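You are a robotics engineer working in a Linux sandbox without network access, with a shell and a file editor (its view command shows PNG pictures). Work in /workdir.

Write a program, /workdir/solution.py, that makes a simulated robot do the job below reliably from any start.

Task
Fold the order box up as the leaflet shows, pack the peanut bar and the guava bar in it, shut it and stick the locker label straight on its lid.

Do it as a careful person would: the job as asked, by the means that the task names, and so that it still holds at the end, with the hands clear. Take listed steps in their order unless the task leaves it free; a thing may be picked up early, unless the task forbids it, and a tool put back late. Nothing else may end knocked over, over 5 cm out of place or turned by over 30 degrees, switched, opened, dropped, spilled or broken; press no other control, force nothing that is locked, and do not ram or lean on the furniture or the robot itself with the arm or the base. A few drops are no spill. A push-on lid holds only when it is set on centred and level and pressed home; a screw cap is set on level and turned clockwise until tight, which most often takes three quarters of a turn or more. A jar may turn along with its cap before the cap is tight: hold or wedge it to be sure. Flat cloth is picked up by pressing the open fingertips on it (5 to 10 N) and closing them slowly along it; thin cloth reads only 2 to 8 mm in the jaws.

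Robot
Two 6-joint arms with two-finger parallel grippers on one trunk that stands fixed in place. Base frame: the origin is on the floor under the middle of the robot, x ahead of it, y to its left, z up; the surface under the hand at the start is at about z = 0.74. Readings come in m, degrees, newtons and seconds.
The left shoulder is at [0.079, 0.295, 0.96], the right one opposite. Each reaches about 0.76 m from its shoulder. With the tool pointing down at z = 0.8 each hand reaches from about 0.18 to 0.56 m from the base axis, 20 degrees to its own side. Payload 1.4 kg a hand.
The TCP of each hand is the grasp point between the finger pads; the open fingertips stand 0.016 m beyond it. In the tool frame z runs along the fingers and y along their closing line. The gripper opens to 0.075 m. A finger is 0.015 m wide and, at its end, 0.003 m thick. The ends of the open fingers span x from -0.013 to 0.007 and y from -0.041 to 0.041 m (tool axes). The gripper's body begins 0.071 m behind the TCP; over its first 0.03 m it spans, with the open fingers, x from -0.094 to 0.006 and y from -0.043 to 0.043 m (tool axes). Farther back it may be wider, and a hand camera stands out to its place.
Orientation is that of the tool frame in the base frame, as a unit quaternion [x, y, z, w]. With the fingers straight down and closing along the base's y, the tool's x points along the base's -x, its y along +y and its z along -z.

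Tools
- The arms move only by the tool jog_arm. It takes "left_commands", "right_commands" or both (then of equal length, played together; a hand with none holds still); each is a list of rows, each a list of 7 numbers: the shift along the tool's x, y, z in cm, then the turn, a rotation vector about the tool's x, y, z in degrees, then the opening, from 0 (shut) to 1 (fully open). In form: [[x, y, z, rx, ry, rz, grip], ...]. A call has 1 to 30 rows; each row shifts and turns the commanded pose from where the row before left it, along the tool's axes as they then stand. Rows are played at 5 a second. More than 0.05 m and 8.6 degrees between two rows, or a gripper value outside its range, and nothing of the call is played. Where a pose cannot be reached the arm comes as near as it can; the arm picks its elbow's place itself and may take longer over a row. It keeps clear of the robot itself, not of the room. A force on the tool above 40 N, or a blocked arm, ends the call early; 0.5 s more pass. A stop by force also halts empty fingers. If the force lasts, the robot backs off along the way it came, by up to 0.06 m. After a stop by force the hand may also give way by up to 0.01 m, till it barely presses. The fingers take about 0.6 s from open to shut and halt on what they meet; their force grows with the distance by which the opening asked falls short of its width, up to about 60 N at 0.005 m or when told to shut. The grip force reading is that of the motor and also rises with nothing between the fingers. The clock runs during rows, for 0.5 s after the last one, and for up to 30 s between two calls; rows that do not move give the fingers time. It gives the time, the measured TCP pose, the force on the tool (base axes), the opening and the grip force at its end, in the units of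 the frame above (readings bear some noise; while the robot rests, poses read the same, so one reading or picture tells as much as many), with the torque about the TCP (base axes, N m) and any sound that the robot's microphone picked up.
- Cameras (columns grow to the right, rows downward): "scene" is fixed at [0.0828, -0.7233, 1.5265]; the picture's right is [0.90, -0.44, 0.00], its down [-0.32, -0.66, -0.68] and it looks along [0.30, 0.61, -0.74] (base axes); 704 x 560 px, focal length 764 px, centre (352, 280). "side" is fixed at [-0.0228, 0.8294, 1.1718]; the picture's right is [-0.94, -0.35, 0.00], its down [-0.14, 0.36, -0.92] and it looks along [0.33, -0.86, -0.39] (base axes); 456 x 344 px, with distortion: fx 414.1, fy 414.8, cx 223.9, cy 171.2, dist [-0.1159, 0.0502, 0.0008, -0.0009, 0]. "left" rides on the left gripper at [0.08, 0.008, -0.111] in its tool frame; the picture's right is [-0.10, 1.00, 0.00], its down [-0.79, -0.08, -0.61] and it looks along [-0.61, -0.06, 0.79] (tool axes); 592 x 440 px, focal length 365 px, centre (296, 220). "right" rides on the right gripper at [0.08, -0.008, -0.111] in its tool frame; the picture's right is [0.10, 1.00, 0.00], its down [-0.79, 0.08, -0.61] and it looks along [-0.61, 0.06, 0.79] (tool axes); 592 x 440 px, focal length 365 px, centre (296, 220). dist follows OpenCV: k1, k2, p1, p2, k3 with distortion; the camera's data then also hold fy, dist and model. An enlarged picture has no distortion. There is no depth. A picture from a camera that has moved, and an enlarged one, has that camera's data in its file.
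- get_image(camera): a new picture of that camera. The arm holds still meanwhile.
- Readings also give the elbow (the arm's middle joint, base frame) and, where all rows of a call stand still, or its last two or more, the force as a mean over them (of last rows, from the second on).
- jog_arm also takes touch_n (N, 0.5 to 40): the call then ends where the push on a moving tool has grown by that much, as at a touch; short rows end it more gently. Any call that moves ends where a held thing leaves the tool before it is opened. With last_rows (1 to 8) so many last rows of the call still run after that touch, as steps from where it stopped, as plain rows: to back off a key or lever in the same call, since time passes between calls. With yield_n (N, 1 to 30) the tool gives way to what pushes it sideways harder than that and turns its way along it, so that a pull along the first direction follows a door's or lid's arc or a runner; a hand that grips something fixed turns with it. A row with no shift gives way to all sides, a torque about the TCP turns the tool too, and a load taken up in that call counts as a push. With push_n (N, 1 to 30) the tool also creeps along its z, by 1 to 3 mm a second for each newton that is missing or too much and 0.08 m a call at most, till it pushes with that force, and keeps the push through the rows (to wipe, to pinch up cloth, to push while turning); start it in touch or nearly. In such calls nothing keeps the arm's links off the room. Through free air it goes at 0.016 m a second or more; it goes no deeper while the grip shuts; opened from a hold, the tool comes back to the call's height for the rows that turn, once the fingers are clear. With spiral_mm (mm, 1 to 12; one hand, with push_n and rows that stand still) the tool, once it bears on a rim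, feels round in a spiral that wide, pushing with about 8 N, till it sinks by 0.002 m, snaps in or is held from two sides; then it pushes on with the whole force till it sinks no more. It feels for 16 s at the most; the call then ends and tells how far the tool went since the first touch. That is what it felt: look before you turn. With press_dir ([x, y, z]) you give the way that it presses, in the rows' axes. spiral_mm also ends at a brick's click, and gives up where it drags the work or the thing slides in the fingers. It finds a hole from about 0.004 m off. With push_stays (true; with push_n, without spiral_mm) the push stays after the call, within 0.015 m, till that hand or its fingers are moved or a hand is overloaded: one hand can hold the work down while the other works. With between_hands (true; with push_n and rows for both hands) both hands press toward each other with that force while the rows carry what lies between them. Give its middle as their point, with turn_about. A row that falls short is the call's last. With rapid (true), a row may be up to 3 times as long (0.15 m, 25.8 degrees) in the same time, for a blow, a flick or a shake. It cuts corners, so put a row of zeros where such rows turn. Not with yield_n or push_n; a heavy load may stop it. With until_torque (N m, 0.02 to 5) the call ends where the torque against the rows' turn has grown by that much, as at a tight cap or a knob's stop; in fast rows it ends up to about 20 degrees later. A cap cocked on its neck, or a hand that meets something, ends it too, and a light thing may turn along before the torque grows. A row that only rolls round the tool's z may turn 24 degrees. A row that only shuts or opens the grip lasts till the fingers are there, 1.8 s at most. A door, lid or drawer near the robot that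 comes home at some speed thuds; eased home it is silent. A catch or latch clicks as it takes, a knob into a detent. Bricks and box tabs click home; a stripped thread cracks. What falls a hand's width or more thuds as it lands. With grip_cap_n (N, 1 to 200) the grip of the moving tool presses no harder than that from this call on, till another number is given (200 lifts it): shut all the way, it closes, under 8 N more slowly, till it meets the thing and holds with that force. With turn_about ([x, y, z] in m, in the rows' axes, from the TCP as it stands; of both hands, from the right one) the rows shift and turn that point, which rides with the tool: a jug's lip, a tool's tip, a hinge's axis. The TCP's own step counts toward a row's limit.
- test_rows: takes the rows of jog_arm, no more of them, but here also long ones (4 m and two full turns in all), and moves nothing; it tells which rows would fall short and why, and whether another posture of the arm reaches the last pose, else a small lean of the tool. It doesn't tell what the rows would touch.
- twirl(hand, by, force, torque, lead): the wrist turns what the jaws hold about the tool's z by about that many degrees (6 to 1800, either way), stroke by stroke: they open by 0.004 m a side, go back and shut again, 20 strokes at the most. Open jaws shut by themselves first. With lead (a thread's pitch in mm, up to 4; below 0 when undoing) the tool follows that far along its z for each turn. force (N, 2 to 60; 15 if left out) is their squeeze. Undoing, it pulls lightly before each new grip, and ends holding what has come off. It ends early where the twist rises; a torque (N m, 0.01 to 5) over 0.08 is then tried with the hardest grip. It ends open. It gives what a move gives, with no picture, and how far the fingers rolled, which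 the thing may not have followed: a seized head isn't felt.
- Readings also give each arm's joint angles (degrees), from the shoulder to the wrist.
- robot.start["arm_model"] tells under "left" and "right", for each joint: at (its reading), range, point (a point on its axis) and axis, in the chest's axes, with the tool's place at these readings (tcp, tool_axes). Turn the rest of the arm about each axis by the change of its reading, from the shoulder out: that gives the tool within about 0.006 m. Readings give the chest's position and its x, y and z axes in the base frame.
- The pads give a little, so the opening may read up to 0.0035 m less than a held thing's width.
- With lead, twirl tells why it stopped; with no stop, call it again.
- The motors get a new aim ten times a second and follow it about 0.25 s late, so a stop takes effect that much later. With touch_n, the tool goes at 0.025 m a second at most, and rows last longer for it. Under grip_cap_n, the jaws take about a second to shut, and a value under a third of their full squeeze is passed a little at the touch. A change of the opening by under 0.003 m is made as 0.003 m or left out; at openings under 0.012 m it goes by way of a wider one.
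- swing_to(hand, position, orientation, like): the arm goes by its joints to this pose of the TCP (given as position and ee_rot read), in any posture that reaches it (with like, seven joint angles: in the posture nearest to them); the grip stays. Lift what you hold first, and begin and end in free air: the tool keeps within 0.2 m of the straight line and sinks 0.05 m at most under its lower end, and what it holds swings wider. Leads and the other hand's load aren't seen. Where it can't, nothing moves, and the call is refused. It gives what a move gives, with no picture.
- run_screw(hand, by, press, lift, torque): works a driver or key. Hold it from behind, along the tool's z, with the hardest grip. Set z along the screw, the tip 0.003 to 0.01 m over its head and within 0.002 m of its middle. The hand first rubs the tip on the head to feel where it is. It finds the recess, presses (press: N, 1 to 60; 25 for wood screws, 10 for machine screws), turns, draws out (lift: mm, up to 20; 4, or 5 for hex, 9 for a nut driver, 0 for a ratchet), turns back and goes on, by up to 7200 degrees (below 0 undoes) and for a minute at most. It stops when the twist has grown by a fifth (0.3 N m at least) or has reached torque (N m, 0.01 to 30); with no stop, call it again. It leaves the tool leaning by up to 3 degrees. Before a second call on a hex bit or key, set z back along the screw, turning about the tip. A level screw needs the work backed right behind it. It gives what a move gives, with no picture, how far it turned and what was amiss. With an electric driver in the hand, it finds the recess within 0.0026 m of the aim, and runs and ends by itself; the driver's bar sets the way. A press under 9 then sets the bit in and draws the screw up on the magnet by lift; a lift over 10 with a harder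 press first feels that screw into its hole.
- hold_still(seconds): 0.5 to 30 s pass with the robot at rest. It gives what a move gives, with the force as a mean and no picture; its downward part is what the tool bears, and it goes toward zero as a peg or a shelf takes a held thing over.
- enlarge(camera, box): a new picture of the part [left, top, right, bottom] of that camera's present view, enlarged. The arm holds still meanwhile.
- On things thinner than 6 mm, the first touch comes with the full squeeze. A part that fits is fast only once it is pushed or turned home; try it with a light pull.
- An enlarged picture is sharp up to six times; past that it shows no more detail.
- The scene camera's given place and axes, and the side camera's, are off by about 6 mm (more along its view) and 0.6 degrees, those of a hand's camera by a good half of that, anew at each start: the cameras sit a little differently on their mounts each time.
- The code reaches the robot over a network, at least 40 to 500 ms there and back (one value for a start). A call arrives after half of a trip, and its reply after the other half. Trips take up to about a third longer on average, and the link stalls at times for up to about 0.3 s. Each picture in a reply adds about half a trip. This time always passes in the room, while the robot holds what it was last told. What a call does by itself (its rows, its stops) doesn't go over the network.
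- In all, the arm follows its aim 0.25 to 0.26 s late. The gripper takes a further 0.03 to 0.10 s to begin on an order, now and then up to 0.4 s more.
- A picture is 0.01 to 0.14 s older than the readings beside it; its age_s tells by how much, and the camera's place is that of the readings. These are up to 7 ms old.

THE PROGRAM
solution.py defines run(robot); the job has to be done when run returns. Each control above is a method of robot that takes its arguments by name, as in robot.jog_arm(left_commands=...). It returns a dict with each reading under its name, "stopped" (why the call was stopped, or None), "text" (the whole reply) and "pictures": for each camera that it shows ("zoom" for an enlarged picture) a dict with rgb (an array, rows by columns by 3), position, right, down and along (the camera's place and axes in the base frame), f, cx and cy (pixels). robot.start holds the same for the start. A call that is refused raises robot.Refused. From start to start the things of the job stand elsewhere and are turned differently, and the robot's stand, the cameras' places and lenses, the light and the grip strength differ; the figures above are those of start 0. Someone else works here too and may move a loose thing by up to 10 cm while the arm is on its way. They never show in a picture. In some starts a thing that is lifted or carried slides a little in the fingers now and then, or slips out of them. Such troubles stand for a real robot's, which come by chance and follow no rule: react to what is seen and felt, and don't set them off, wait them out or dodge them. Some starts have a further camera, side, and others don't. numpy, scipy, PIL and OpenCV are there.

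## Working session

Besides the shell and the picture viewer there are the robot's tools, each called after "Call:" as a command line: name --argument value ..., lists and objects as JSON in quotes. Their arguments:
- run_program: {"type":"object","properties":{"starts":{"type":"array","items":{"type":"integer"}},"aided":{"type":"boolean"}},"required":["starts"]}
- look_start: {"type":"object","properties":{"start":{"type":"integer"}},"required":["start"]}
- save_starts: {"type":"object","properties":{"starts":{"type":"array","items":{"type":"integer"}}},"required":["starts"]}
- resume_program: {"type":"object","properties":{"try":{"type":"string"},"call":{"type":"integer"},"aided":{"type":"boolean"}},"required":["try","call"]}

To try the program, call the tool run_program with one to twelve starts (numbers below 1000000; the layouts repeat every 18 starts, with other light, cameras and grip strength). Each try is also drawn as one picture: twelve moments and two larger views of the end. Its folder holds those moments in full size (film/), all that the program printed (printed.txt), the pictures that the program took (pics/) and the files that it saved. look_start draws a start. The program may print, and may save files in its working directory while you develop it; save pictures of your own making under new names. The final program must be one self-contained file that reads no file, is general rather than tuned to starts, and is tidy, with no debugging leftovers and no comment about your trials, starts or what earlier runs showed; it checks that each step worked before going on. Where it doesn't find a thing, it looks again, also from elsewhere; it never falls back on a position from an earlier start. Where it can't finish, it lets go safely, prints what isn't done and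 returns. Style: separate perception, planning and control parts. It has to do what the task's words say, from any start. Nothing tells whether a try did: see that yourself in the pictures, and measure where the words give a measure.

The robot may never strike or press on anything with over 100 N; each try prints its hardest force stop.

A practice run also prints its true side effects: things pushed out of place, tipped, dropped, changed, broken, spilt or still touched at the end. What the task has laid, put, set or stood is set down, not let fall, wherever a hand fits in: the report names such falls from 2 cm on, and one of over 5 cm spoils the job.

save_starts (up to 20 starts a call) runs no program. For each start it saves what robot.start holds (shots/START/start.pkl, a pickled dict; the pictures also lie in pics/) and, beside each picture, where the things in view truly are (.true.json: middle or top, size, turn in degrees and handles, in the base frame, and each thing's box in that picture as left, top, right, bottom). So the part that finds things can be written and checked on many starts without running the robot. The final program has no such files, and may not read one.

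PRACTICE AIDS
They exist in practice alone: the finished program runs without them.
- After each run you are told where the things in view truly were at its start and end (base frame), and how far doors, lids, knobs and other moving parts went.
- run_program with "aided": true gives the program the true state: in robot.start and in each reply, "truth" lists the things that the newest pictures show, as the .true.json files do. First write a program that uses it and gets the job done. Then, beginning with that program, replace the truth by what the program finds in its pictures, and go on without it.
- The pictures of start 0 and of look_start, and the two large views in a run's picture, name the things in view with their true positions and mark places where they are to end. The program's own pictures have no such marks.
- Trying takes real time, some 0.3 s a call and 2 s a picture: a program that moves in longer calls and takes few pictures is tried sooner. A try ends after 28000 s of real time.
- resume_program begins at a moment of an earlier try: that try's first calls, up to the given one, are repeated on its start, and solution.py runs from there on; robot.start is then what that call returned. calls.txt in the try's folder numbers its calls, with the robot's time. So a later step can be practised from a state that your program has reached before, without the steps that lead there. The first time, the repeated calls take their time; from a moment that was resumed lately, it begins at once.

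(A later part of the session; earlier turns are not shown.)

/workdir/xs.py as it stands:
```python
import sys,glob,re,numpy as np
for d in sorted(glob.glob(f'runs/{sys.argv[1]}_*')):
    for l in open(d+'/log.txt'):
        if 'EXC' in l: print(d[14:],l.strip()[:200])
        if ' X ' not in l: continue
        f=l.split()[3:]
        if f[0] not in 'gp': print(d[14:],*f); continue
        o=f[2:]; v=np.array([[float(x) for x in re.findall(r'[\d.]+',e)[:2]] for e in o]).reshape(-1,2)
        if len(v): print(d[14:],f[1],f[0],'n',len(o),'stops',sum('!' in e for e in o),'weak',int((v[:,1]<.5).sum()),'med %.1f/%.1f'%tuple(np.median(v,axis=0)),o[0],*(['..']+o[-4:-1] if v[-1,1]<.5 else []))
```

Call:
run_program --starts '[216,217,218,219,221,226,234,235,236]' --aided true

```text
start 216: the program ran to its end; ended at 2066 s after 1321 calls; force stops 0; side effects: none; picture: runs/142_start216/film.png
truly, at the start (base frame, m): order box middle [0.346, 0.008, 0.741], turned -71.0 degrees; peanut bar middle [0.411, 0.255, 0.748], turned 12.0 degrees; order box inside top [0.35, 0.01, 0.743], turned -71.0 degrees; guava bar middle [0.297, 0.344, 0.748], turned -157.0 degrees; locker label middle [0.268, -0.398, 0.815], turned -74.0 degrees; order box left wall top middle [0.296, 0.155, 0.741], turned to 0.0 degrees (shut 90.0, open 0.0); order box left inner wall middle [0.286, 0.185, 0.741], turned to 0.0 degrees (shut 90.0, open 0.0); order box left outer wall middle [0.306, 0.124, 0.741], turned to -0.0 degrees (shut 90.0, open 0.0); order box front wall middle [0.265, -0.019, 0.741], turned to 0.0 degrees (shut 90.0, open 0.0); order box left front ear middle [0.229, 0.09, 0.741], turned to -0.0 degrees (shut 90.0, open 0.0); order box right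 front ear middle [0.303, -0.127, 0.741], turned to -0.0 degrees (shut 90.0, open 0.0); order box left back ear middle [0.389, 0.144, 0.741], turned to 0.0 degrees (shut 90.0, open 0.0); order box right outer wall middle [0.386, -0.107, 0.741], turned to -0.0 degrees (shut 90.0, open 0.0); order box right wall top middle [0.396, -0.138, 0.741], turned to 0.0 degrees (shut 90.0, open 0.0); order box left lid wing middle [0.474, 0.161, 0.741], turned to 0.0 degrees (shut 90.0, open 0.0); order box back wall middle [0.427, 0.036, 0.741], turned to -0.0 degrees (shut 90.0, open 0.0)
truly, at the end (base frame, m): order box middle [0.346, 0.008, 0.741], turned -71.0 degrees; peanut bar middle [0.381, 0.24, 0.748], turned 8.0 degrees; order box inside top [0.35, 0.01, 0.743], turned -71.0 degrees; guava bar middle [0.269, 0.31, 0.748], turned -162.0 degrees; locker label middle [0.268, -0.398, 0.815], turned -74.0 degrees; order box left inner wall middle [0.286, 0.185, 0.741], turned to 0.0 degrees (shut 90.0, open 0.0); order box left back ear middle [0.389, 0.144, 0.741], turned to 0.0 degrees (shut 90.0, open 0.0); order box left wall top middle [0.296, 0.155, 0.741], turned to 0.0 degrees (shut 90.0, open 0.0); order box left lid wing middle [0.474, 0.161, 0.741], turned to 0.0 degrees (shut 90.0, open 0.0); label feeder middle [0.326, -0.382, 0.777], turned -74.0 degrees; order box left outer wall middle [0.306, 0.124, 0.741], turned to -0.0 degrees (shut 90.0, open 0.0); order box right inner wall middle [0.406, -0.168, 0.741], turned to 0.0 degrees (shut 90.0, open 0.0); order box left front ear middle [0.229, 0.09, 0.741], turned to -0.0 degrees (shut 90.0, open 0.0); order box right wall top middle [0.396, -0.138, 0.741], turned to 0.0 degrees (shut 90.0, open 0.0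); order box back wall middle [0.427, 0.036, 0.741], turned to -0.0 degrees (shut 90.0, open 0.0); order box lid middle [0.506, 0.063, 0.741], turned to -0.0 degrees (shut 90.0, open 0.0)
truly, parts that move: order box left wall top turns from 90 (shut) to 0 (open) degrees: 0 at the start, 0 to 0 on the way, 0 at the end; order box left inner wall turns from 90 (shut) to 0 (open) degrees: 0 at the start, 0 to 0 on the way, 0 at the end; order box left outer wall turns from 90 (shut) to 0 (open) degrees: -0 at the start, -0 to -0 on the way, -0 at the end; order box front wall turns from 90 (shut) to 0 (open) degrees: 0 at the start, 0 to 0 on the way, 0 at the end; order box left front ear turns from 90 (shut) to 0 (open) degrees: -0 at the start, -0 to -0 on the way, -0 at the end; order box right front ear turns from 90 (shut) to 0 (open) degrees: -0 at the start, -0 to -0 on the way, -0 at the end; order box left back ear turns from 90 (shut) to 0 (open) degrees: 0 at the start, 0 to 0 on the way, 0 at the end; order box right outer wall turns from 90 (shut) to 0 (open) degrees: -0 at the start, -0 to -0 on the way, -0 at the end

start 217: the program ran to its end; ended at 1062 s after 727 calls; force stops 0; side effects: ob candy broken; picture: runs/142_start217/film.png
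truly, at the start (base frame, m): order box middle [0.265, 0.152, 0.741], turned -100.0 degrees; peanut bar middle [0.433, 0.394, 0.748], turned -55.0 degrees; order box inside top [0.269, 0.151, 0.743], turned -100.0 degrees; guava bar middle [0.232, 0.493, 0.748], turned -31.0 degrees; locker label middle [0.44, -0.245, 0.815], turned -91.0 degrees; order box right outer wall middle [0.243, 0.032, 0.741], turned to -0.0 degrees (shut 90.0, open 0.0); order box right wall top middle [0.237, 0.0, 0.741], turned to 0.0 degrees (shut 90.0, open 0.0); order box right back ear middle [0.327, 0.024, 0.741], turned to 0.0 degrees (shut 90.0, open 0.0); order box right front ear middle [0.162, 0.054, 0.741], turned to -0.0 degrees (shut 90.0, open 0.0); order box right inner wall middle [0.232, -0.032, 0.741], turned to 0.0 degrees (shut 90.0, open 0.0); order box back wall middle [0.35, 0.137, 0.741], turned to -0.0 degrees (shut 90.0, open 0.0); order box front wall middle [0.181, 0.167, 0.741], turned to 0.0 degrees (shut 90.0, open 0.0); order box left inner wall middle [0.299, 0.336, 0.741], turned to 0.0 degrees (shut 90.0, open 0.0); order box right lid wing middle [0.414, 0.02, 0.741], turned to 0.0 degrees (shut 90.0, open 0.0); order box left wall top middle [0.293, 0.304, 0.741], turned to 0.0 degrees (shut 90.0, open 0.0); order box lid middle [0.432, 0.122, 0.741], turned to -0.0 degrees (shut 90.0, open 0.0)
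truly, at the end (base frame, m): order box middle [0.265, 0.152, 0.741], turned -100.0 degrees; peanut bar middle [0.435, 0.393, 0.748], turned -54.0 degrees; order box inside top [0.269, 0.151, 0.743], turned -100.0 degrees; guava bar middle [0.243, 0.492, 0.748], turned -28.0 degrees; locker label middle [0.44, -0.245, 0.815], turned -91.0 degrees; order box left inner wall middle [0.299, 0.336, 0.741], turned to 0.0 degrees (shut 90.0, open 0.0); order box left back ear middle [0.369, 0.25, 0.741], turned to 0.0 degrees (shut 90.0, open 0.0); order box left wall top middle [0.293, 0.304, 0.741], turned to 0.0 degrees (shut 90.0, open 0.0); order box left outer wall middle [0.287, 0.273, 0.741], turned to -0.0 degrees (shut 90.0, open 0.0); order box left lid wing middle [0.451, 0.223, 0.741], turned to 0.0 degrees (shut 90.0, open 0.0); order box left front ear middle [0.203, 0.28, 0.741], turned to -0.0 degrees (shut 90.0, open 0.0); order box back wall middle [0.35, 0.137, 0.741], turned to -0.0 degrees (shut 90.0, open 0.0); label feeder middle [0.5, -0.246, 0.777], turned -91.0 degrees; order box lid middle [0.432, 0.122, 0.741], turned to -0.0 degrees (shut 90.0, open 0.0); order box tuck flap middle [0.511, 0.107, 0.741], turned to -0.0 degrees (shut 90.0, open 0.0); order box front wall middle [0.181, 0.167, 0.741], turned to 0.0 degrees (shut 90.0, open 0.0)
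truly, parts that move: order box right outer wall turns from 90 (shut) to 0 (open) degrees: -0 at the start, -0 to -0 on the way, -0 at the end; order box right wall top turns from 90 (shut) to 0 (open) degrees: 0 at the start, 0 to 0 on the way, 0 at the end; order box right back ear turns from 90 (shut) to 0 (open) degrees: 0 at the start, 0 to 0 on the way, 0 at the end; order box right front ear turns from 90 (shut) to 0 (open) degrees: -0 at the start, -0 to -0 on the way, -0 at the end; order box right inner wall turns from 90 (shut) to 0 (open) degrees: 0 at the start, 0 to 0 on the way, 0 at the end; order box back wall turns from 90 (shut) to 0 (open) degrees: -0 at the start, -0 to -0 on the way, -0 at the end; order box front wall turns from 90 (shut) to 0 (open) degrees: 0 at the start, 0 to 0 on the way, 0 at the end; order box left inner wall turns from 90 (shut) to 0 (open) degrees: 0 at the start, 0 to 0 on the way, 0 at the end

start 218: the program ran to its end; ended at 245 s after 168 calls; force stops 0; side effects: ob candy broken; ob guava broken; picture: runs/142_start218/film.png
truly, at the start (base frame, m): order box middle [0.505, -0.015, 0.741], turned 50.0 degrees; peanut bar middle [0.351, 0.287, 0.748], turned -108.0 degrees; order box inside top [0.502, -0.013, 0.743], turned 50.0 degrees; guava bar middle [0.509, 0.317, 0.748], turned 155.0 degrees; locker label middle [0.495, -0.291, 0.815], turned -90.0 degrees; order box tuck flap middle [0.314, 0.146, 0.741], turned to -0.0 degrees (shut 90.0, open 0.0); order box left back ear middle [0.367, -0.049, 0.741], turned to 0.0 degrees (shut 90.0, open 0.0); order box right lid wing middle [0.441, 0.174, 0.741], turned to 0.0 degrees (shut 90.0, open 0.0); order box left inner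 wall middle [0.385, -0.158, 0.741], turned to 0.0 degrees (shut 90.0, open 0.0); order box left wall top middle [0.405, -0.134, 0.741], turned to 0.0 degrees (shut 90.0, open 0.0); order box lid middle [0.376, 0.094, 0.741], turned to -0.0 degrees (shut 90.0, open 0.0); order box left lid wing middle [0.308, 0.016, 0.741], turned to 0.0 degrees (shut 90.0, open 0.0); order box left outer wall middle [0.426, -0.109, 0.741], turned to -0.0 degrees (shut 90.0, open 0.0); order box back wall middle [0.44, 0.04, 0.741], turned to -0.0 degrees (shut 90.0, open 0.0); order box right back ear middle [0.515, 0.127, 0.741], turned to 0.0 degrees (shut 90.0, open 0.0); order box left front ear middle [0.495, -0.157, 0.741], turned to -0.0 degrees (shut 90.0, open 0.0)
truly, at the end (base frame, m): order box middle [0.505, -0.015, 0.741], turned 50.0 degrees; peanut bar middle [0.351, 0.282, 0.748], turned -107.0 degrees; order box inside top [0.502, -0.013, 0.743], turned 50.0 degrees; guava bar middle [0.517, 0.316, 0.748], turned 155.0 degrees; locker label middle [0.495, -0.291, 0.815], turned -90.0 degrees; order box tuck flap middle [0.314, 0.146, 0.741], turned to -0.0 degrees (shut 90.0, open 0.0); order box right lid wing middle [0.441, 0.174, 0.741], turned to 0.0 degrees (shut 90.0, open 0.0); order box lid middle [0.376, 0.094, 0.741], turned to -0.0 degrees (shut 90.0, open 0.0); label feeder middle [0.555, -0.291, 0.777], turned -90.0 degrees; order box left inner wall middle [0.385, -0.158, 0.741], turned to 0.0 degrees (shut 90.0, open 0.0); order box left front ear middle [0.495, -0.157, 0.741], turned to -0.0 degrees (shut 90.0, open 0.0); order box left wall top middle [0.405, -0.134, 0.741], turned to 0.0 degrees (shut 90.0, open 0.0); order box left outer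 wall middle [0.426, -0.109, 0.741], turned to -0.0 degrees (shut 90.0, open 0.0); order box right back ear middle [0.515, 0.127, 0.741], turned to 0.0 degrees (shut 90.0, open 0.0); order box back wall middle [0.44, 0.04, 0.741], turned to -0.0 degrees (shut 90.0, open 0.0); order box left back ear middle [0.367, -0.049, 0.741], turned to 0.0 degrees (shut 90.0, open 0.0)
truly, parts that move: order box tuck flap turns from 90 (shut) to 0 (open) degrees: -0 at the start, -0 to -0 on the way, -0 at the end; order box left back ear turns from 90 (shut) to 0 (open) degrees: 0 at the start, 0 to 0 on the way, 0 at the end; order box right lid wing turns from 90 (shut) to 0 (open) degrees: 0 at the start, 0 to 0 on the way, 0 at the end; order box left inner wall turns from 90 (shut) to 0 (open) degrees: 0 at the start, 0 to 0 on the way, 0 at the end; order box left wall top turns from 90 (shut) to 0 (open) degrees: 0 at the start, 0 to 0 on the way, 0 at the end; order box lid turns from 90 (shut) to 0 (open) degrees: -0 at the start, -0 to -0 on the way, -0 at the end; order box left lid wing turns from 90 (shut) to 0 (open) degrees: 0 at the start, 0 to 0 on the way, 0 at the end; order box left outer wall turns from 90 (shut) to 0 (open) degrees: -0 at the start, -0 to -0 on the way, -0 at the end

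start 219: the program ran to its end; ended at 1218 s after 732 calls; force stops 0; side effects: ob guava broken; picture: runs/142_start219/film.png
truly, at the start (base frame, m): order box middle [0.367, 0.088, 0.741], turned -108.0 degrees; peanut bar middle [0.354, 0.493, 0.748], turned 53.0 degrees; order box inside top [0.371, 0.087, 0.743], turned -108.0 degrees; guava bar middle [0.563, 0.324, 0.748], turned -10.0 degrees; locker label middle [0.464, -0.288, 0.815], turned -52.0 degrees; order box right front ear middle [0.252, 0.004, 0.741], turned to -0.0 degrees (shut 90.0, open 0.0); order box right outer wall middle [0.33, -0.029, 0.741], turned to -0.0 degrees (shut 90.0, open 0.0); order box right wall top middle [0.32, -0.06, 0.741], turned to 0.0 degrees (shut 90.0, open 0.0); order box right inner wall middle [0.31, -0.09, 0.741], turned to 0.0 degrees (shut 90.0, open 0.0); order box front wall middle [0.286, 0.114, 0.741], turned to 0.0 degrees (shut 90.0, open 0.0); order box right back ear middle [0.412, -0.047, 0.741], turned to 0.0 degrees (shut 90.0, open 0.0); order box left front ear middle [0.322, 0.223, 0.741], turned to -0.0 degrees (shut 90.0, open 0.0); order box back wall middle [0.449, 0.062, 0.741], turned to -0.0 degrees (shut 90.0, open 0.0); order box left wall top middle [0.415, 0.235, 0.741], turned to 0.0 degrees (shut 90.0, open 0.0); order box left inner wall middle [0.424, 0.265, 0.741], turned to 0.0 degrees (shut 90.0, open 0.0); order box left outer wall middle [0.405, 0.204, 0.741], turned to -0.0 degrees (shut 90.0, open 0.0)
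truly, at the end (base frame, m): order box middle [0.367, 0.088, 0.741], turned -108.0 degrees; peanut bar middle [0.328, 0.45, 0.748], turned 44.0 degrees; order box inside top [0.371, 0.087, 0.743], turned -108.0 degrees; guava bar middle [0.563, 0.325, 0.748], turned -10.0 degrees; locker label middle [0.464, -0.288, 0.815], turned -52.0 degrees; label feeder middle [0.511, -0.251, 0.777], turned -52.0 degrees; order box right inner wall middle [0.31, -0.09, 0.741], turned to 0.0 degrees (shut 90.0, open 0.0); order box left inner wall middle [0.424, 0.265, 0.741], turned to 0.0 degrees (shut 90.0, open 0.0); order box left front ear middle [0.322, 0.223, 0.741], turned to -0.0 degrees (shut 90.0, open 0.0); order box right wall top middle [0.32, -0.06, 0.741], turned to 0.0 degrees (shut 90.0, open 0.0); order box right back ear middle [0.412, -0.047, 0.741], turned to 0.0 degrees (shut 90.0, open 0.0); order box left wall top middle [0.415, 0.235, 0.741], turned to 0.0 degrees (shut 90.0, open 0.0); order box right lid wing middle [0.498, -0.063, 0.741], turned to 0.0 degrees (shut 90.0, open 0.0); order box right outer wall middle [0.33, -0.029, 0.741], turned to -0.0 degrees (shut 90.0, open 0.0); order box left outer wall middle [0.405, 0.204, 0.741], turned to -0.0 degrees (shut 90.0, open 0.0); order box right front ear middle [0.252, 0.004, 0.741], turned to -0.0 degrees (shut 90.0, open 0.0)
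truly, parts that move: order box right front ear turns from 90 (shut) to 0 (open) degrees: -0 at the start, -0 to -0 on the way, -0 at the end; order box right outer wall turns from 90 (shut) to 0 (open) degrees: -0 at the start, -0 to -0 on the way, -0 at the end; order box right wall top turns from 90 (shut) to 0 (open) degrees: 0 at the start, 0 to 0 on the way, 0 at the end; order box right inner wall turns from 90 (shut) to 0 (open) degrees: 0 at the start, 0 to 0 on the way, 0 at the end; order box front wall turns from 90 (shut) to 0 (open) degrees: 0 at the start, 0 to 0 on the way, 0 at the end; order box right back ear turns from 90 (shut) to 0 (open) degrees: 0 at the start, 0 to 0 on the way, 0 at the end; order box left front ear turns from 90 (shut) to 0 (open) degrees: -0 at the start, -0 to -0 on the way, -0 at the end; order box back wall turns from 90 (shut) to 0 (open) degrees: -0 at the start, -0 to -0 on the way, -0 at the end

start 221: the program ran to its end; ended at 328 s after 205 calls; force stops 0; side effects: ob candy broken; ob guava broken; picture: runs/142_start221/film.png
truly, at the start (base frame, m): order box middle [0.343, 0.112, 0.741], turned -90.0 degrees; peanut bar middle [0.304, 0.381, 0.748], turned -28.0 degrees; order box inside top [0.347, 0.112, 0.743], turned -90.0 degrees; guava bar middle [0.4, 0.425, 0.748], turned -176.0 degrees; locker label middle [0.49, -0.283, 0.815], turned -78.0 degrees; order box left inner wall middle [0.341, 0.299, 0.741], turned to 0.0 degrees (shut 90.0, open 0.0); order box left wall top middle [0.341, 0.267, 0.741], turned to 0.0 degrees (shut 90.0, open 0.0); order box right front ear middle [0.259, -0.003, 0.741], turned to -0.0 degrees (shut 90.0, open 0.0); order box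 left outer wall middle [0.342, 0.235, 0.741], turned to -0.0 degrees (shut 90.0, open 0.0); order box right outer wall middle [0.344, -0.01, 0.741], turned to -0.0 degrees (shut 90.0, open 0.0); order box right wall top middle [0.344, -0.043, 0.741], turned to 0.0 degrees (shut 90.0, open 0.0); order box left front ear middle [0.257, 0.226, 0.741], turned to -0.0 degrees (shut 90.0, open 0.0); order box right inner wall middle [0.344, -0.074, 0.741], turned to 0.0 degrees (shut 90.0, open 0.0); order box left back ear middle [0.426, 0.228, 0.741], turned to 0.0 degrees (shut 90.0, open 0.0); order box front wall middle [0.257, 0.112, 0.741], turned to 0.0 degrees (shut 90.0, open 0.0); order box right back ear middle [0.428, -0.002, 0.741], turned to 0.0 degrees (shut 90.0, open 0.0)
truly, at the end (base frame, m): order box middle [0.343, 0.112, 0.741], turned -90.0 degrees; peanut bar middle [0.308, 0.38, 0.748], turned -27.0 degrees; order box inside top [0.347, 0.112, 0.743], turned -90.0 degrees; guava bar middle [0.396, 0.426, 0.748], turned -176.0 degrees; locker label middle [0.49, -0.283, 0.815], turned -78.0 degrees; order box left inner wall middle [0.341, 0.299, 0.741], turned to 0.0 degrees (shut 90.0, open 0.0); order box left wall top middle [0.341, 0.267, 0.741], turned to 0.0 degrees (shut 90.0, open 0.0); order box left front ear middle [0.257, 0.226, 0.741], turned to -0.0 degrees (shut 90.0, open 0.0); order box left outer wall middle [0.342, 0.235, 0.741], turned to -0.0 degrees (shut 90.0, open 0.0); order box left back ear middle [0.426, 0.228, 0.741], turned to 0.0 degrees (shut 90.0, open 0.0); order box front wall middle [0.257, 0.112, 0.741], turned to 0.0 degrees (shut 90.0, open 0.0); label feeder middle [0.549, -0.271, 0.777], turned -78.0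 degrees; order box left lid wing middle [0.512, 0.217, 0.741], turned to 0.0 degrees (shut 90.0, open 0.0); order box back wall middle [0.428, 0.113, 0.741], turned to -0.0 degrees (shut 90.0, open 0.0); order box right inner wall middle [0.344, -0.074, 0.741], turned to 0.0 degrees (shut 90.0, open 0.0); order box lid middle [0.512, 0.114, 0.741], turned to -0.0 degrees (shut 90.0, open 0.0)
truly, parts that move: order box left inner wall turns from 90 (shut) to 0 (open) degrees: 0 at the start, 0 to 0 on the way, 0 at the end; order box left wall top turns from 90 (shut) to 0 (open) degrees: 0 at the start, 0 to 0 on the way, 0 at the end; order box right front ear turns from 90 (shut) to 0 (open) degrees: -0 at the start, -0 to -0 on the way, -0 at the end; order box left outer wall turns from 90 (shut) to 0 (open) degrees: -0 at the start, -0 to -0 on the way, -0 at the end; order box right outer wall turns from 90 (shut) to 0 (open) degrees: -0 at the start, -0 to -0 on the way, -0 at the end; order box right wall top turns from 90 (shut) to 0 (open) degrees: 0 at the start, 0 to 0 on the way, 0 at the end; order box left front ear turns from 90 (shut) to 0 (open) degrees: -0 at the start, -0 to -0 on the way, -0 at the end; order box right inner wall turns from 90 (shut) to 0 (open) degrees: 0 at the start, 0 to 0 on the way, 0 at the end

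start 226: the program ran to its end; ended at 413 s after 332 calls; force stops 0; side effects: ob candy broken; ob guava broken; picture: runs/142_start226/film.png
truly, at the start (base frame, m): order box middle [0.33, 0.119, 0.741], turned -85.0 degrees; peanut bar middle [0.372, 0.364, 0.748], turned -136.0 degrees; order box inside top [0.334, 0.12, 0.743], turned -85.0 degrees; guava bar middle [0.349, 0.477, 0.748], turned -62.0 degrees; locker label middle [0.383, -0.28, 0.815], turned -60.0 degrees; order box right front ear middle [0.255, -0.002, 0.742], turned to 0.0 degrees (shut 90.0, open 0.0); order box right outer wall middle [0.34, -0.003, 0.742], turned to 0.0 degrees (shut 90.0, open 0.0); order box right wall top middle [0.343, -0.035, 0.742], turned to 0.0 degrees (shut 90.0, open 0.0); order box right inner wall middle [0.345, -0.067, 0.742], turned to 0.0 degrees (shut 90.0, open 0.0); order box left inner wall middle [0.314, 0.305, 0.742], turned to 0.0 degrees (shut 90.0, open 0.0); order box front wall middle [0.245, 0.112, 0.742], turned to 0.0 degrees (shut 90.0, open 0.0); order box left wall top middle [0.316, 0.274, 0.742], turned to 0.0 degrees (shut 90.0, open 0.0); order box right back ear middle [0.423, 0.012, 0.741], turned to 0.0 degrees (shut 90.0, open 0.0); order box left outer wall middle [0.319, 0.241, 0.742], turned to -0.0 degrees (shut 90.0, open 0.0); order box left back ear middle [0.404, 0.241, 0.742], turned to 0.0 degrees (shut 90.0, open 0.0); order box back wall middle [0.415, 0.127, 0.741], turned to 0.0 degrees (shut 90.0, open 0.0)
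truly, at the end (base frame, m): order box middle [0.329, 0.118, 0.742], turned -85.0 degrees; peanut bar middle [0.371, 0.363, 0.748], turned -137.0 degrees; order box inside top [0.333, 0.118, 0.743], turned -85.0 degrees; guava bar middle [0.349, 0.48, 0.748], turned -62.0 degrees; locker label middle [0.383, -0.28, 0.815], turned -60.0 degrees; order box left inner wall middle [0.312, 0.304, 0.742], turned to -0.0 degrees (shut 90.0, open 0.0); order box left wall top middle [0.315, 0.272, 0.742], turned to -0.0 degrees (shut 90.0, open 0.0); order box left outer wall middle [0.318, 0.24, 0.742], turned to 0.0 degrees (shut 90.0, open 0.0); order box left back ear middle [0.403, 0.24, 0.742], turned to 0.0 degrees (shut 90.0, open 0.0); label feeder middle [0.435, -0.249, 0.777], turned -60.0 degrees; order box left front ear middle [0.235, 0.224, 0.742], turned to 0.0 degrees (shut 90.0, open 0.0); order box left lid wing middle [0.489, 0.236, 0.742], turned to 0.0 degrees (shut 90.0, open 0.0); order box right inner wall middle [0.346, -0.068, 0.742], turned to -0.0 degrees (shut 90.0, open 0.0); order box right wall top middle [0.343, -0.036, 0.742], turned to -0.0 degrees (shut 90.0, open 0.0); order box back wall middle [0.415, 0.126, 0.742], turned to -0.0 degrees (shut 90.0, open 0.0); order box front wall middle [0.244, 0.11, 0.741], turned to 0.0 degrees (shut 90.0, open 0.0)
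truly, parts that move: order box right front ear turns from 90 (shut) to 0 (open) degrees: 0 at the start, 0 to 0 on the way, 0 at the end; order box right outer wall turns from 90 (shut) to 0 (open) degrees: 0 at the start, 0 to 0 on the way, 0 at the end; order box right wall top turns from 90 (shut) to 0 (open) degrees: 0 at the start, 0 to 0 on the way, -0 at the end; order box right inner wall turns from 90 (shut) to 0 (open) degrees: 0 at the start, 0 to 0 on the way, -0 at the end; order box left inner wall turns from 90 (shut) to 0 (open) degrees: 0 at the start, 0 to 0 on the way, -0 at the end; order box front wall turns from 90 (shut) to 0 (open) degrees: 0 at the start, 0 to 0 on the way, 0 at the end; order box left wall top turns from 90 (shut) to 0 (open) degrees: 0 at the start, 0 to 0 on the way, -0 at the end; order box right back ear turns from 90 (shut) to 0 (open) degrees: 0 at the start, 0 to 0 on the way, 0 at the end

start 234: the program ran to its end; ended at 977 s after 720 calls; force stops 0; side effects: ob candy broken; ob guava broken; picture: runs/142_start234/film.png
truly, at the start (base frame, m): order box middle [0.346, 0.009, 0.741], turned -71.0 degrees; peanut bar middle [0.411, 0.255, 0.748], turned 12.0 degrees; order box inside top [0.35, 0.01, 0.743], turned -71.0 degrees; guava bar middle [0.297, 0.344, 0.748], turned -157.0 degrees; locker label middle [0.269, -0.398, 0.815], turned -74.0 degrees; order box front wall middle [0.265, -0.019, 0.741], turned to 0.0 degrees (shut 90.0, open 0.0); order box left inner wall middle [0.286, 0.185, 0.741], turned to 0.0 degrees (shut 90.0, open 0.0); order box right front ear middle [0.303, -0.127, 0.741], turned to -0.0 degrees (shut 90.0, open 0.0); order box left wall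 top middle [0.296, 0.155, 0.741], turned to 0.0 degrees (shut 90.0, open 0.0); order box left back ear middle [0.389, 0.144, 0.741], turned to 0.0 degrees (shut 90.0, open 0.0); order box left outer wall middle [0.306, 0.124, 0.741], turned to -0.0 degrees (shut 90.0, open 0.0); order box right outer wall middle [0.386, -0.107, 0.741], turned to -0.0 degrees (shut 90.0, open 0.0); order box left front ear middle [0.229, 0.09, 0.741], turned to -0.0 degrees (shut 90.0, open 0.0); order box right wall top middle [0.396, -0.138, 0.741], turned to 0.0 degrees (shut 90.0, open 0.0); order box left lid wing middle [0.474, 0.161, 0.741], turned to 0.0 degrees (shut 90.0, open 0.0); order box back wall middle [0.427, 0.036, 0.741], turned to -0.0 degrees (shut 90.0, open 0.0)
truly, at the end (base frame, m): order box middle [0.346, 0.009, 0.741], turned -71.0 degrees; peanut bar middle [0.411, 0.255, 0.748], turned 12.0 degrees; order box inside top [0.35, 0.01, 0.743], turned -71.0 degrees; guava bar middle [0.283, 0.313, 0.748], turned -161.0 degrees; locker label middle [0.269, -0.398, 0.815], turned -74.0 degrees; order box left back ear middle [0.389, 0.144, 0.741], turned to 0.0 degrees (shut 90.0, open 0.0); order box left lid wing middle [0.474, 0.161, 0.741], turned to 0.0 degrees (shut 90.0, open 0.0); order box left inner wall middle [0.286, 0.185, 0.741], turned to 0.0 degrees (shut 90.0, open 0.0); label feeder middle [0.326, -0.382, 0.777], turned -74.0 degrees; order box left wall top middle [0.296, 0.155, 0.741], turned to 0.0 degrees (shut 90.0, open 0.0); order box left outer wall middle [0.306, 0.124, 0.741], turned to -0.0 degrees (shut 90.0, open 0.0); order box right inner wall middle [0.406, -0.168, 0.741], turned to 0.0 degrees (shut 90.0, open 0.0);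 order box lid middle [0.506, 0.063, 0.741], turned to -0.0 degrees (shut 90.0, open 0.0); order box right front ear middle [0.303, -0.127, 0.741], turned to -0.0 degrees (shut 90.0, open 0.0); order box back wall middle [0.427, 0.036, 0.741], turned to -0.0 degrees (shut 90.0, open 0.0); order box right wall top middle [0.396, -0.138, 0.741], turned to 0.0 degrees (shut 90.0, open 0.0)
truly, parts that move: order box front wall turns from 90 (shut) to 0 (open) degrees: 0 at the start, 0 to 0 on the way, 0 at the end; order box left inner wall turns from 90 (shut) to 0 (open) degrees: 0 at the start, 0 to 0 on the way, 0 at the end; order box right front ear turns from 90 (shut) to 0 (open) degrees: -0 at the start, -0 to -0 on the way, -0 at the end; order box left wall top turns from 90 (shut) to 0 (open) degrees: 0 at the start, 0 to 0 on the way, 0 at the end; order box left back ear turns from 90 (shut) to 0 (open) degrees: 0 at the start, 0 to 0 on the way, 0 at the end; order box left outer wall turns from 90 (shut) to 0 (open) degrees: -0 at the start, -0 to -0 on the way, -0 at the end; order box right outer wall turns from 90 (shut) to 0 (open) degrees: -0 at the start, -0 to -0 on the way, -0 at the end; order box left front ear turns from 90 (shut) to 0 (open) degrees: -0 at the start, -0 to -0 on the way, -0 at the end

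start 235: the program ran to its end; ended at 227 s after 185 calls; force stops 0; side effects: ob candy broken; ob guava broken; picture: runs/142_start235/film.png
truly, at the start (base frame, m): order box middle [0.265, 0.152, 0.741], turned -100.0 degrees; peanut bar middle [0.433, 0.394, 0.748], turned -55.0 degrees; order box inside top [0.269, 0.151, 0.743], turned -100.0 degrees; guava bar middle [0.231, 0.493, 0.748], turned -31.0 degrees; locker label middle [0.44, -0.245, 0.815], turned -91.0 degrees; order box right outer wall middle [0.243, 0.032, 0.741], turned to -0.0 degrees (shut 90.0, open 0.0); order box right wall top middle [0.237, 0.0, 0.741], turned to 0.0 degrees (shut 90.0, open 0.0); order box left inner wall middle [0.299, 0.336, 0.741], turned to 0.0 degrees (shut 90.0, open 0.0); order box right back ear middle [0.327, 0.024, 0.741], turned to 0.0 degrees (shut 90.0, open 0.0); order box right front ear middle [0.162, 0.054, 0.741], turned to -0.0 degrees (shut 90.0, open 0.0); order box left wall top middle [0.293, 0.304, 0.741], turned to 0.0 degrees (shut 90.0, open 0.0); order box right inner wall middle [0.232, -0.031, 0.741], turned to 0.0 degrees (shut 90.0, open 0.0); order box left front ear middle [0.203, 0.28, 0.741], turned to -0.0 degrees (shut 90.0, open 0.0); order box back wall middle [0.35, 0.137, 0.741], turned to -0.0 degrees (shut 90.0, open 0.0); order box left outer wall middle [0.287, 0.273, 0.741], turned to -0.0 degrees (shut 90.0, open 0.0); order box front wall middle [0.181, 0.167, 0.741], turned to 0.0 degrees (shut 90.0, open 0.0)
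truly, at the end (base frame, m): order box middle [0.265, 0.152, 0.741], turned -100.0 degrees; peanut bar middle [0.435, 0.393, 0.748], turned -55.0 degrees; order box inside top [0.269, 0.151, 0.743], turned -100.0 degrees; guava bar middle [0.233, 0.491, 0.748], turned -31.0 degrees; locker label middle [0.44, -0.245, 0.815], turned -91.0 degrees; order box left inner wall middle [0.299, 0.336, 0.741], turned to 0.0 degrees (shut 90.0, open 0.0); order box left back ear middle [0.369, 0.25, 0.741], turned to 0.0 degrees (shut 90.0, open 0.0); order box left wall top middle [0.293, 0.304, 0.741], turned to 0.0 degrees (shut 90.0, open 0.0); order box left outer wall middle [0.287, 0.273, 0.741], turned to -0.0 degrees (shut 90.0, open 0.0); order box left lid wing middle [0.451, 0.223, 0.741], turned to 0.0 degrees (shut 90.0, open 0.0); order box left front ear middle [0.203, 0.28, 0.741], turned to -0.0 degrees (shut 90.0, open 0.0); label feeder middle [0.5, -0.246, 0.777], turned -91.0 degrees; order box back wall middle [0.35, 0.137, 0.741], turned to -0.0 degrees (shut 90.0, open 0.0); order box lid middle [0.432, 0.122, 0.741], turned to -0.0 degrees (shut 90.0, open 0.0); order box tuck flap middle [0.511, 0.107, 0.741], turned to -0.0 degrees (shut 90.0, open 0.0); order box right inner wall middle [0.232, -0.031, 0.741], turned to 0.0 degrees (shut 90.0, open 0.0)
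truly, parts that move: order box right outer wall turns from 90 (shut) to 0 (open) degrees: -0 at the start, -0 to -0 on the way, -0 at the end; order box right wall top turns from 90 (shut) to 0 (open) degrees: 0 at the start, 0 to 0 on the way, 0 at the end; order box left inner wall turns from 90 (shut) to 0 (open) degrees: 0 at the start, 0 to 0 on the way, 0 at the end; order box right back ear turns from 90 (shut) to 0 (open) degrees: 0 at the start, 0 to 0 on the way, 0 at the end; order box right front ear turns from 90 (shut) to 0 (open) degrees: -0 at the start, -0 to -0 on the way, -0 at the end; order box left wall top turns from 90 (shut) to 0 (open) degrees: 0 at the start, 0 to 0 on the way, 0 at the end; order box right inner wall turns from 90 (shut) to 0 (open) degrees: 0 at the start, 0 to 0 on the way, 0 at the end; order box left front ear turns from 90 (shut) to 0 (open) degrees: -0 at the start, -0 to -0 on the way, -0 at the end

start 236: the program ran to its end; ended at 1991 s after 1188 calls; force stops 0; side effects: none; picture: runs/142_start236/film.png
truly, at the start (base frame, m): order box middle [0.505, -0.015, 0.741], turned 50.0 degrees; peanut bar middle [0.351, 0.287, 0.748], turned -108.0 degrees; order box inside top [0.502, -0.013, 0.743], turned 50.0 degrees; guava bar middle [0.509, 0.317, 0.748], turned 155.0 degrees; locker label middle [0.495, -0.291, 0.815], turned -90.0 degrees; order box tuck flap middle [0.314, 0.146, 0.741], turned to -0.0 degrees (shut 90.0, open 0.0); order box lid middle [0.376, 0.094, 0.741], turned to -0.0 degrees (shut 90.0, open 0.0); order box right lid wing middle [0.441, 0.174, 0.741], turned to 0.0 degrees (shut 90.0, open 0.0); order box left lid wing middle [0.308, 0.016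, 0.741], turned to 0.0 degrees (shut 90.0, open 0.0); order box back wall middle [0.44, 0.04, 0.741], turned to -0.0 degrees (shut 90.0, open 0.0); order box right back ear middle [0.515, 0.127, 0.741], turned to 0.0 degrees (shut 90.0, open 0.0); order box left back ear middle [0.367, -0.049, 0.741], turned to 0.0 degrees (shut 90.0, open 0.0); label feeder middle [0.555, -0.291, 0.777], turned -90.0 degrees; order box left inner wall middle [0.385, -0.158, 0.741], turned to 0.0 degrees (shut 90.0, open 0.0); order box left wall top middle [0.405, -0.134, 0.741], turned to 0.0 degrees (shut 90.0, open 0.0); order box right outer wall middle [0.584, 0.078, 0.741], turned to -0.0 degrees (shut 90.0, open 0.0)
truly, at the end (base frame, m): order box middle [0.505, -0.015, 0.741], turned 50.0 degrees; peanut bar middle [0.358, 0.293, 0.748], turned -108.0 degrees; order box inside top [0.502, -0.013, 0.743], turned 50.0 degrees; guava bar middle [0.535, 0.333, 0.748], turned 153.0 degrees; locker label middle [0.495, -0.291, 0.815], turned -90.0 degrees; order box right lid wing middle [0.441, 0.174, 0.741], turned to 0.0 degrees (shut 90.0, open 0.0); order box tuck flap middle [0.314, 0.146, 0.741], turned to -0.0 degrees (shut 90.0, open 0.0); order box left inner wall middle [0.385, -0.158, 0.741], turned to 0.0 degrees (shut 90.0, open 0.0); order box lid middle [0.376, 0.094, 0.741], turned to -0.0 degrees (shut 90.0, open 0.0); order box left wall top middle [0.405, -0.134, 0.741], turned to 0.0 degrees (shut 90.0, open 0.0); label feeder middle [0.555, -0.291, 0.777], turned -90.0 degrees; order box left outer wall middle [0.426, -0.109, 0.741], turned to -0.0 degrees (shut 90.0, open 0.0); order box left front ear middle [0.495, -0.157, 0.741], turned to -0.0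 degrees (shut 90.0, open 0.0); order box right back ear middle [0.515, 0.127, 0.741], turned to 0.0 degrees (shut 90.0, open 0.0); order box left back ear middle [0.367, -0.049, 0.741], turned to 0.0 degrees (shut 90.0, open 0.0); order box back wall middle [0.44, 0.04, 0.741], turned to -0.0 degrees (shut 90.0, open 0.0)
truly, parts that move: order box tuck flap turns from 90 (shut) to 0 (open) degrees: -0 at the start, -0 to -0 on the way, -0 at the end; order box lid turns from 90 (shut) to 0 (open) degrees: -0 at the start, -0 to -0 on the way, -0 at the end; order box right lid wing turns from 90 (shut) to 0 (open) degrees: 0 at the start, 0 to 0 on the way, 0 at the end; order box left lid wing turns from 90 (shut) to 0 (open) degrees: 0 at the start, 0 to 0 on the way, 0 at the end; order box back wall turns from 90 (shut) to 0 (open) degrees: -0 at the start, -0 to -0 on the way, -0 at the end; order box right back ear turns from 90 (shut) to 0 (open) degrees: 0 at the start, 0 to 0 on the way, 0 at the end; order box left back ear turns from 90 (shut) to 0 (open) degrees: 0 at the start, 0 to 0 on the way, 0 at the end; order box left inner wall turns from 90 (shut) to 0 (open) degrees: 0 at the start, 0 to 0 on the way, 0 at the end
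```

```bash
cd /workdir && python3 xs.py 142 | sort -k2,3
```

```text
216 A g n 100 stops 32 weak 0 med 50.4/3.5 50.4/3.5(1.3)
219 A g n 4 stops 1 weak 3 med 49.5/0.1 49.0/6.1(1.4) .. 49.0/6.1(1.4) 49.5/0.0!(1.2) 49.5/0.0(1.4)
236 A g n 100 stops 5 weak 0 med 50.6/3.2 50.6/2.3(1.4)
216 A p n 100 stops 0 weak 0 med 50.7/4.3 50.7/3.7(1.3)
219 A p n 100 stops 69 weak 0 med 49.8/6.1 49.8/5.8!(1.9)
236 A p n 79 stops 8 weak 4 med 50.6/4.6 50.7/3.4(1.4) .. 49.9/1.0(1.4) 49.9/0.2(1.3) 49.9/0.3(1.4)
217 B g n 100 stops 3 weak 0 med 49.7/5.8 49.0/8.4!(1.7)
221 B g n 5 stops 3 weak 3 med 48.9/0.1 48.5/11.0!(1.8) .. 48.5/11.1!(1.8) 49.3/0.1!(1.3) 48.9/0.0(1.5)
234 B g n 99 stops 58 weak 3 med 48.7/8.3 48.6/8.7!(1.6) .. 49.5/5.4(1.2) 49.2/0.2!(1.7) 49.0/0.0(1.3)
217 B p n 5 stops 1 weak 3 med 48.8/0.4 49.9/6.6(1.4) .. 50.0/7.2(1.4) 48.6/0.0!(1.8) 48.8/0.4(1.2)
221 B p n 12 stops 1 weak 7 med 48.7/0.2 50.0/7.5(2.3) .. 48.5/0.7(1.3) 48.7/0.3(1.2) 48.7/0.1(1.2)
234 B p n 3 stops 1 weak 3 med 49.0/0.1 48.8/0.1!(1.5) .. 48.8/0.1!(1.5) 49.0/0.3(1.1)
218 C g n 9 stops 3 weak 3 med 49.0/4.4 48.8/7.4!(1.6) .. 49.5/4.8(1.1) 49.0/0.1!(1.6) 49.0/0.2(1.3)
226 C g n 35 stops 9 weak 3 med 49.5/5.3 48.8/8.3!(1.7) .. 49.5/5.6(1.0) 48.5/0.1!(1.0) 48.5/0.0(1.0)
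235 C g n 10 stops 7 weak 3 med 48.8/9.1 48.8/9.5!(1.5) .. 48.8/9.7!(1.4) 49.3/0.0(1.7) 49.0/0.1(1.0)
218 C p n 4 stops 1 weak 3 med 48.9/0.1 49.1/9.1(1.3) .. 49.1/9.1(1.3) 48.9/0.1!(1.7) 48.9/0.0(1.1)
226 C p n 5 stops 1 weak 3 med 49.0/0.2 49.3/9.9(0.9) .. 49.3/9.1(1.4) 49.0/0.2!(1.5) 48.8/0.2(1.0)
235 C p n 4 stops 1 weak 3 med 49.0/0.1 49.3/10.6(1.4) .. 49.3/10.6(1.4) 49.1/0.1!(1.7) 49.0/0.1(1.2)
```

```bash
cd /workdir && ls && cat build.sh && wc -l src/*.py && diff -r src src_good5 && echo same
```

```text
__pycache__
bd.sh
build.sh
bx.sh
bx_old.sh
cp.py
dev
dry.py
dryall.sh
ed.py
ends.py
exp
lib.py
mont.py
off.py
out.sh
pics
plot.py
rep.sh
runs
shots
sm.py
solution.py
solution_good1.py
solution_good3.py
solution_good4.py
solution_good5.py
src
src_good1
src_good2
src_good3
src_good4
src_good5
src_old
src_old1
src_old2
src_old3
src_old4
src_old5
src_old6
src_old7
src_old8
src_old9
start0
tmp
tr.sh
v.py
xs.py
zm.py
#!/bin/bash
# usage: build.sh file1 file2 ...  -> solution.py
cd /workdir; for f in "$@"; do cat $f; echo; echo; done > solution.py; python3 -m py_compile solution.py
   220 src/a_geom.py
    88 src/b_model.py
    77 src/c0_world.py
   252 src/c2_vision.py
   150 src/c3_things.py
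    74 src/c4_armmodel.py
   276 src/d_plan.py
    16 src/f0_poses.py
   378 src/f1_moves.py
   224 src/f2_moves.py
   127 src/f3_places.py
   216 src/g0_body.py
   151 src/g1_hands.py
   203 src/g2_eyes.py
   466 src/h_job.py
  2918 total
same
```

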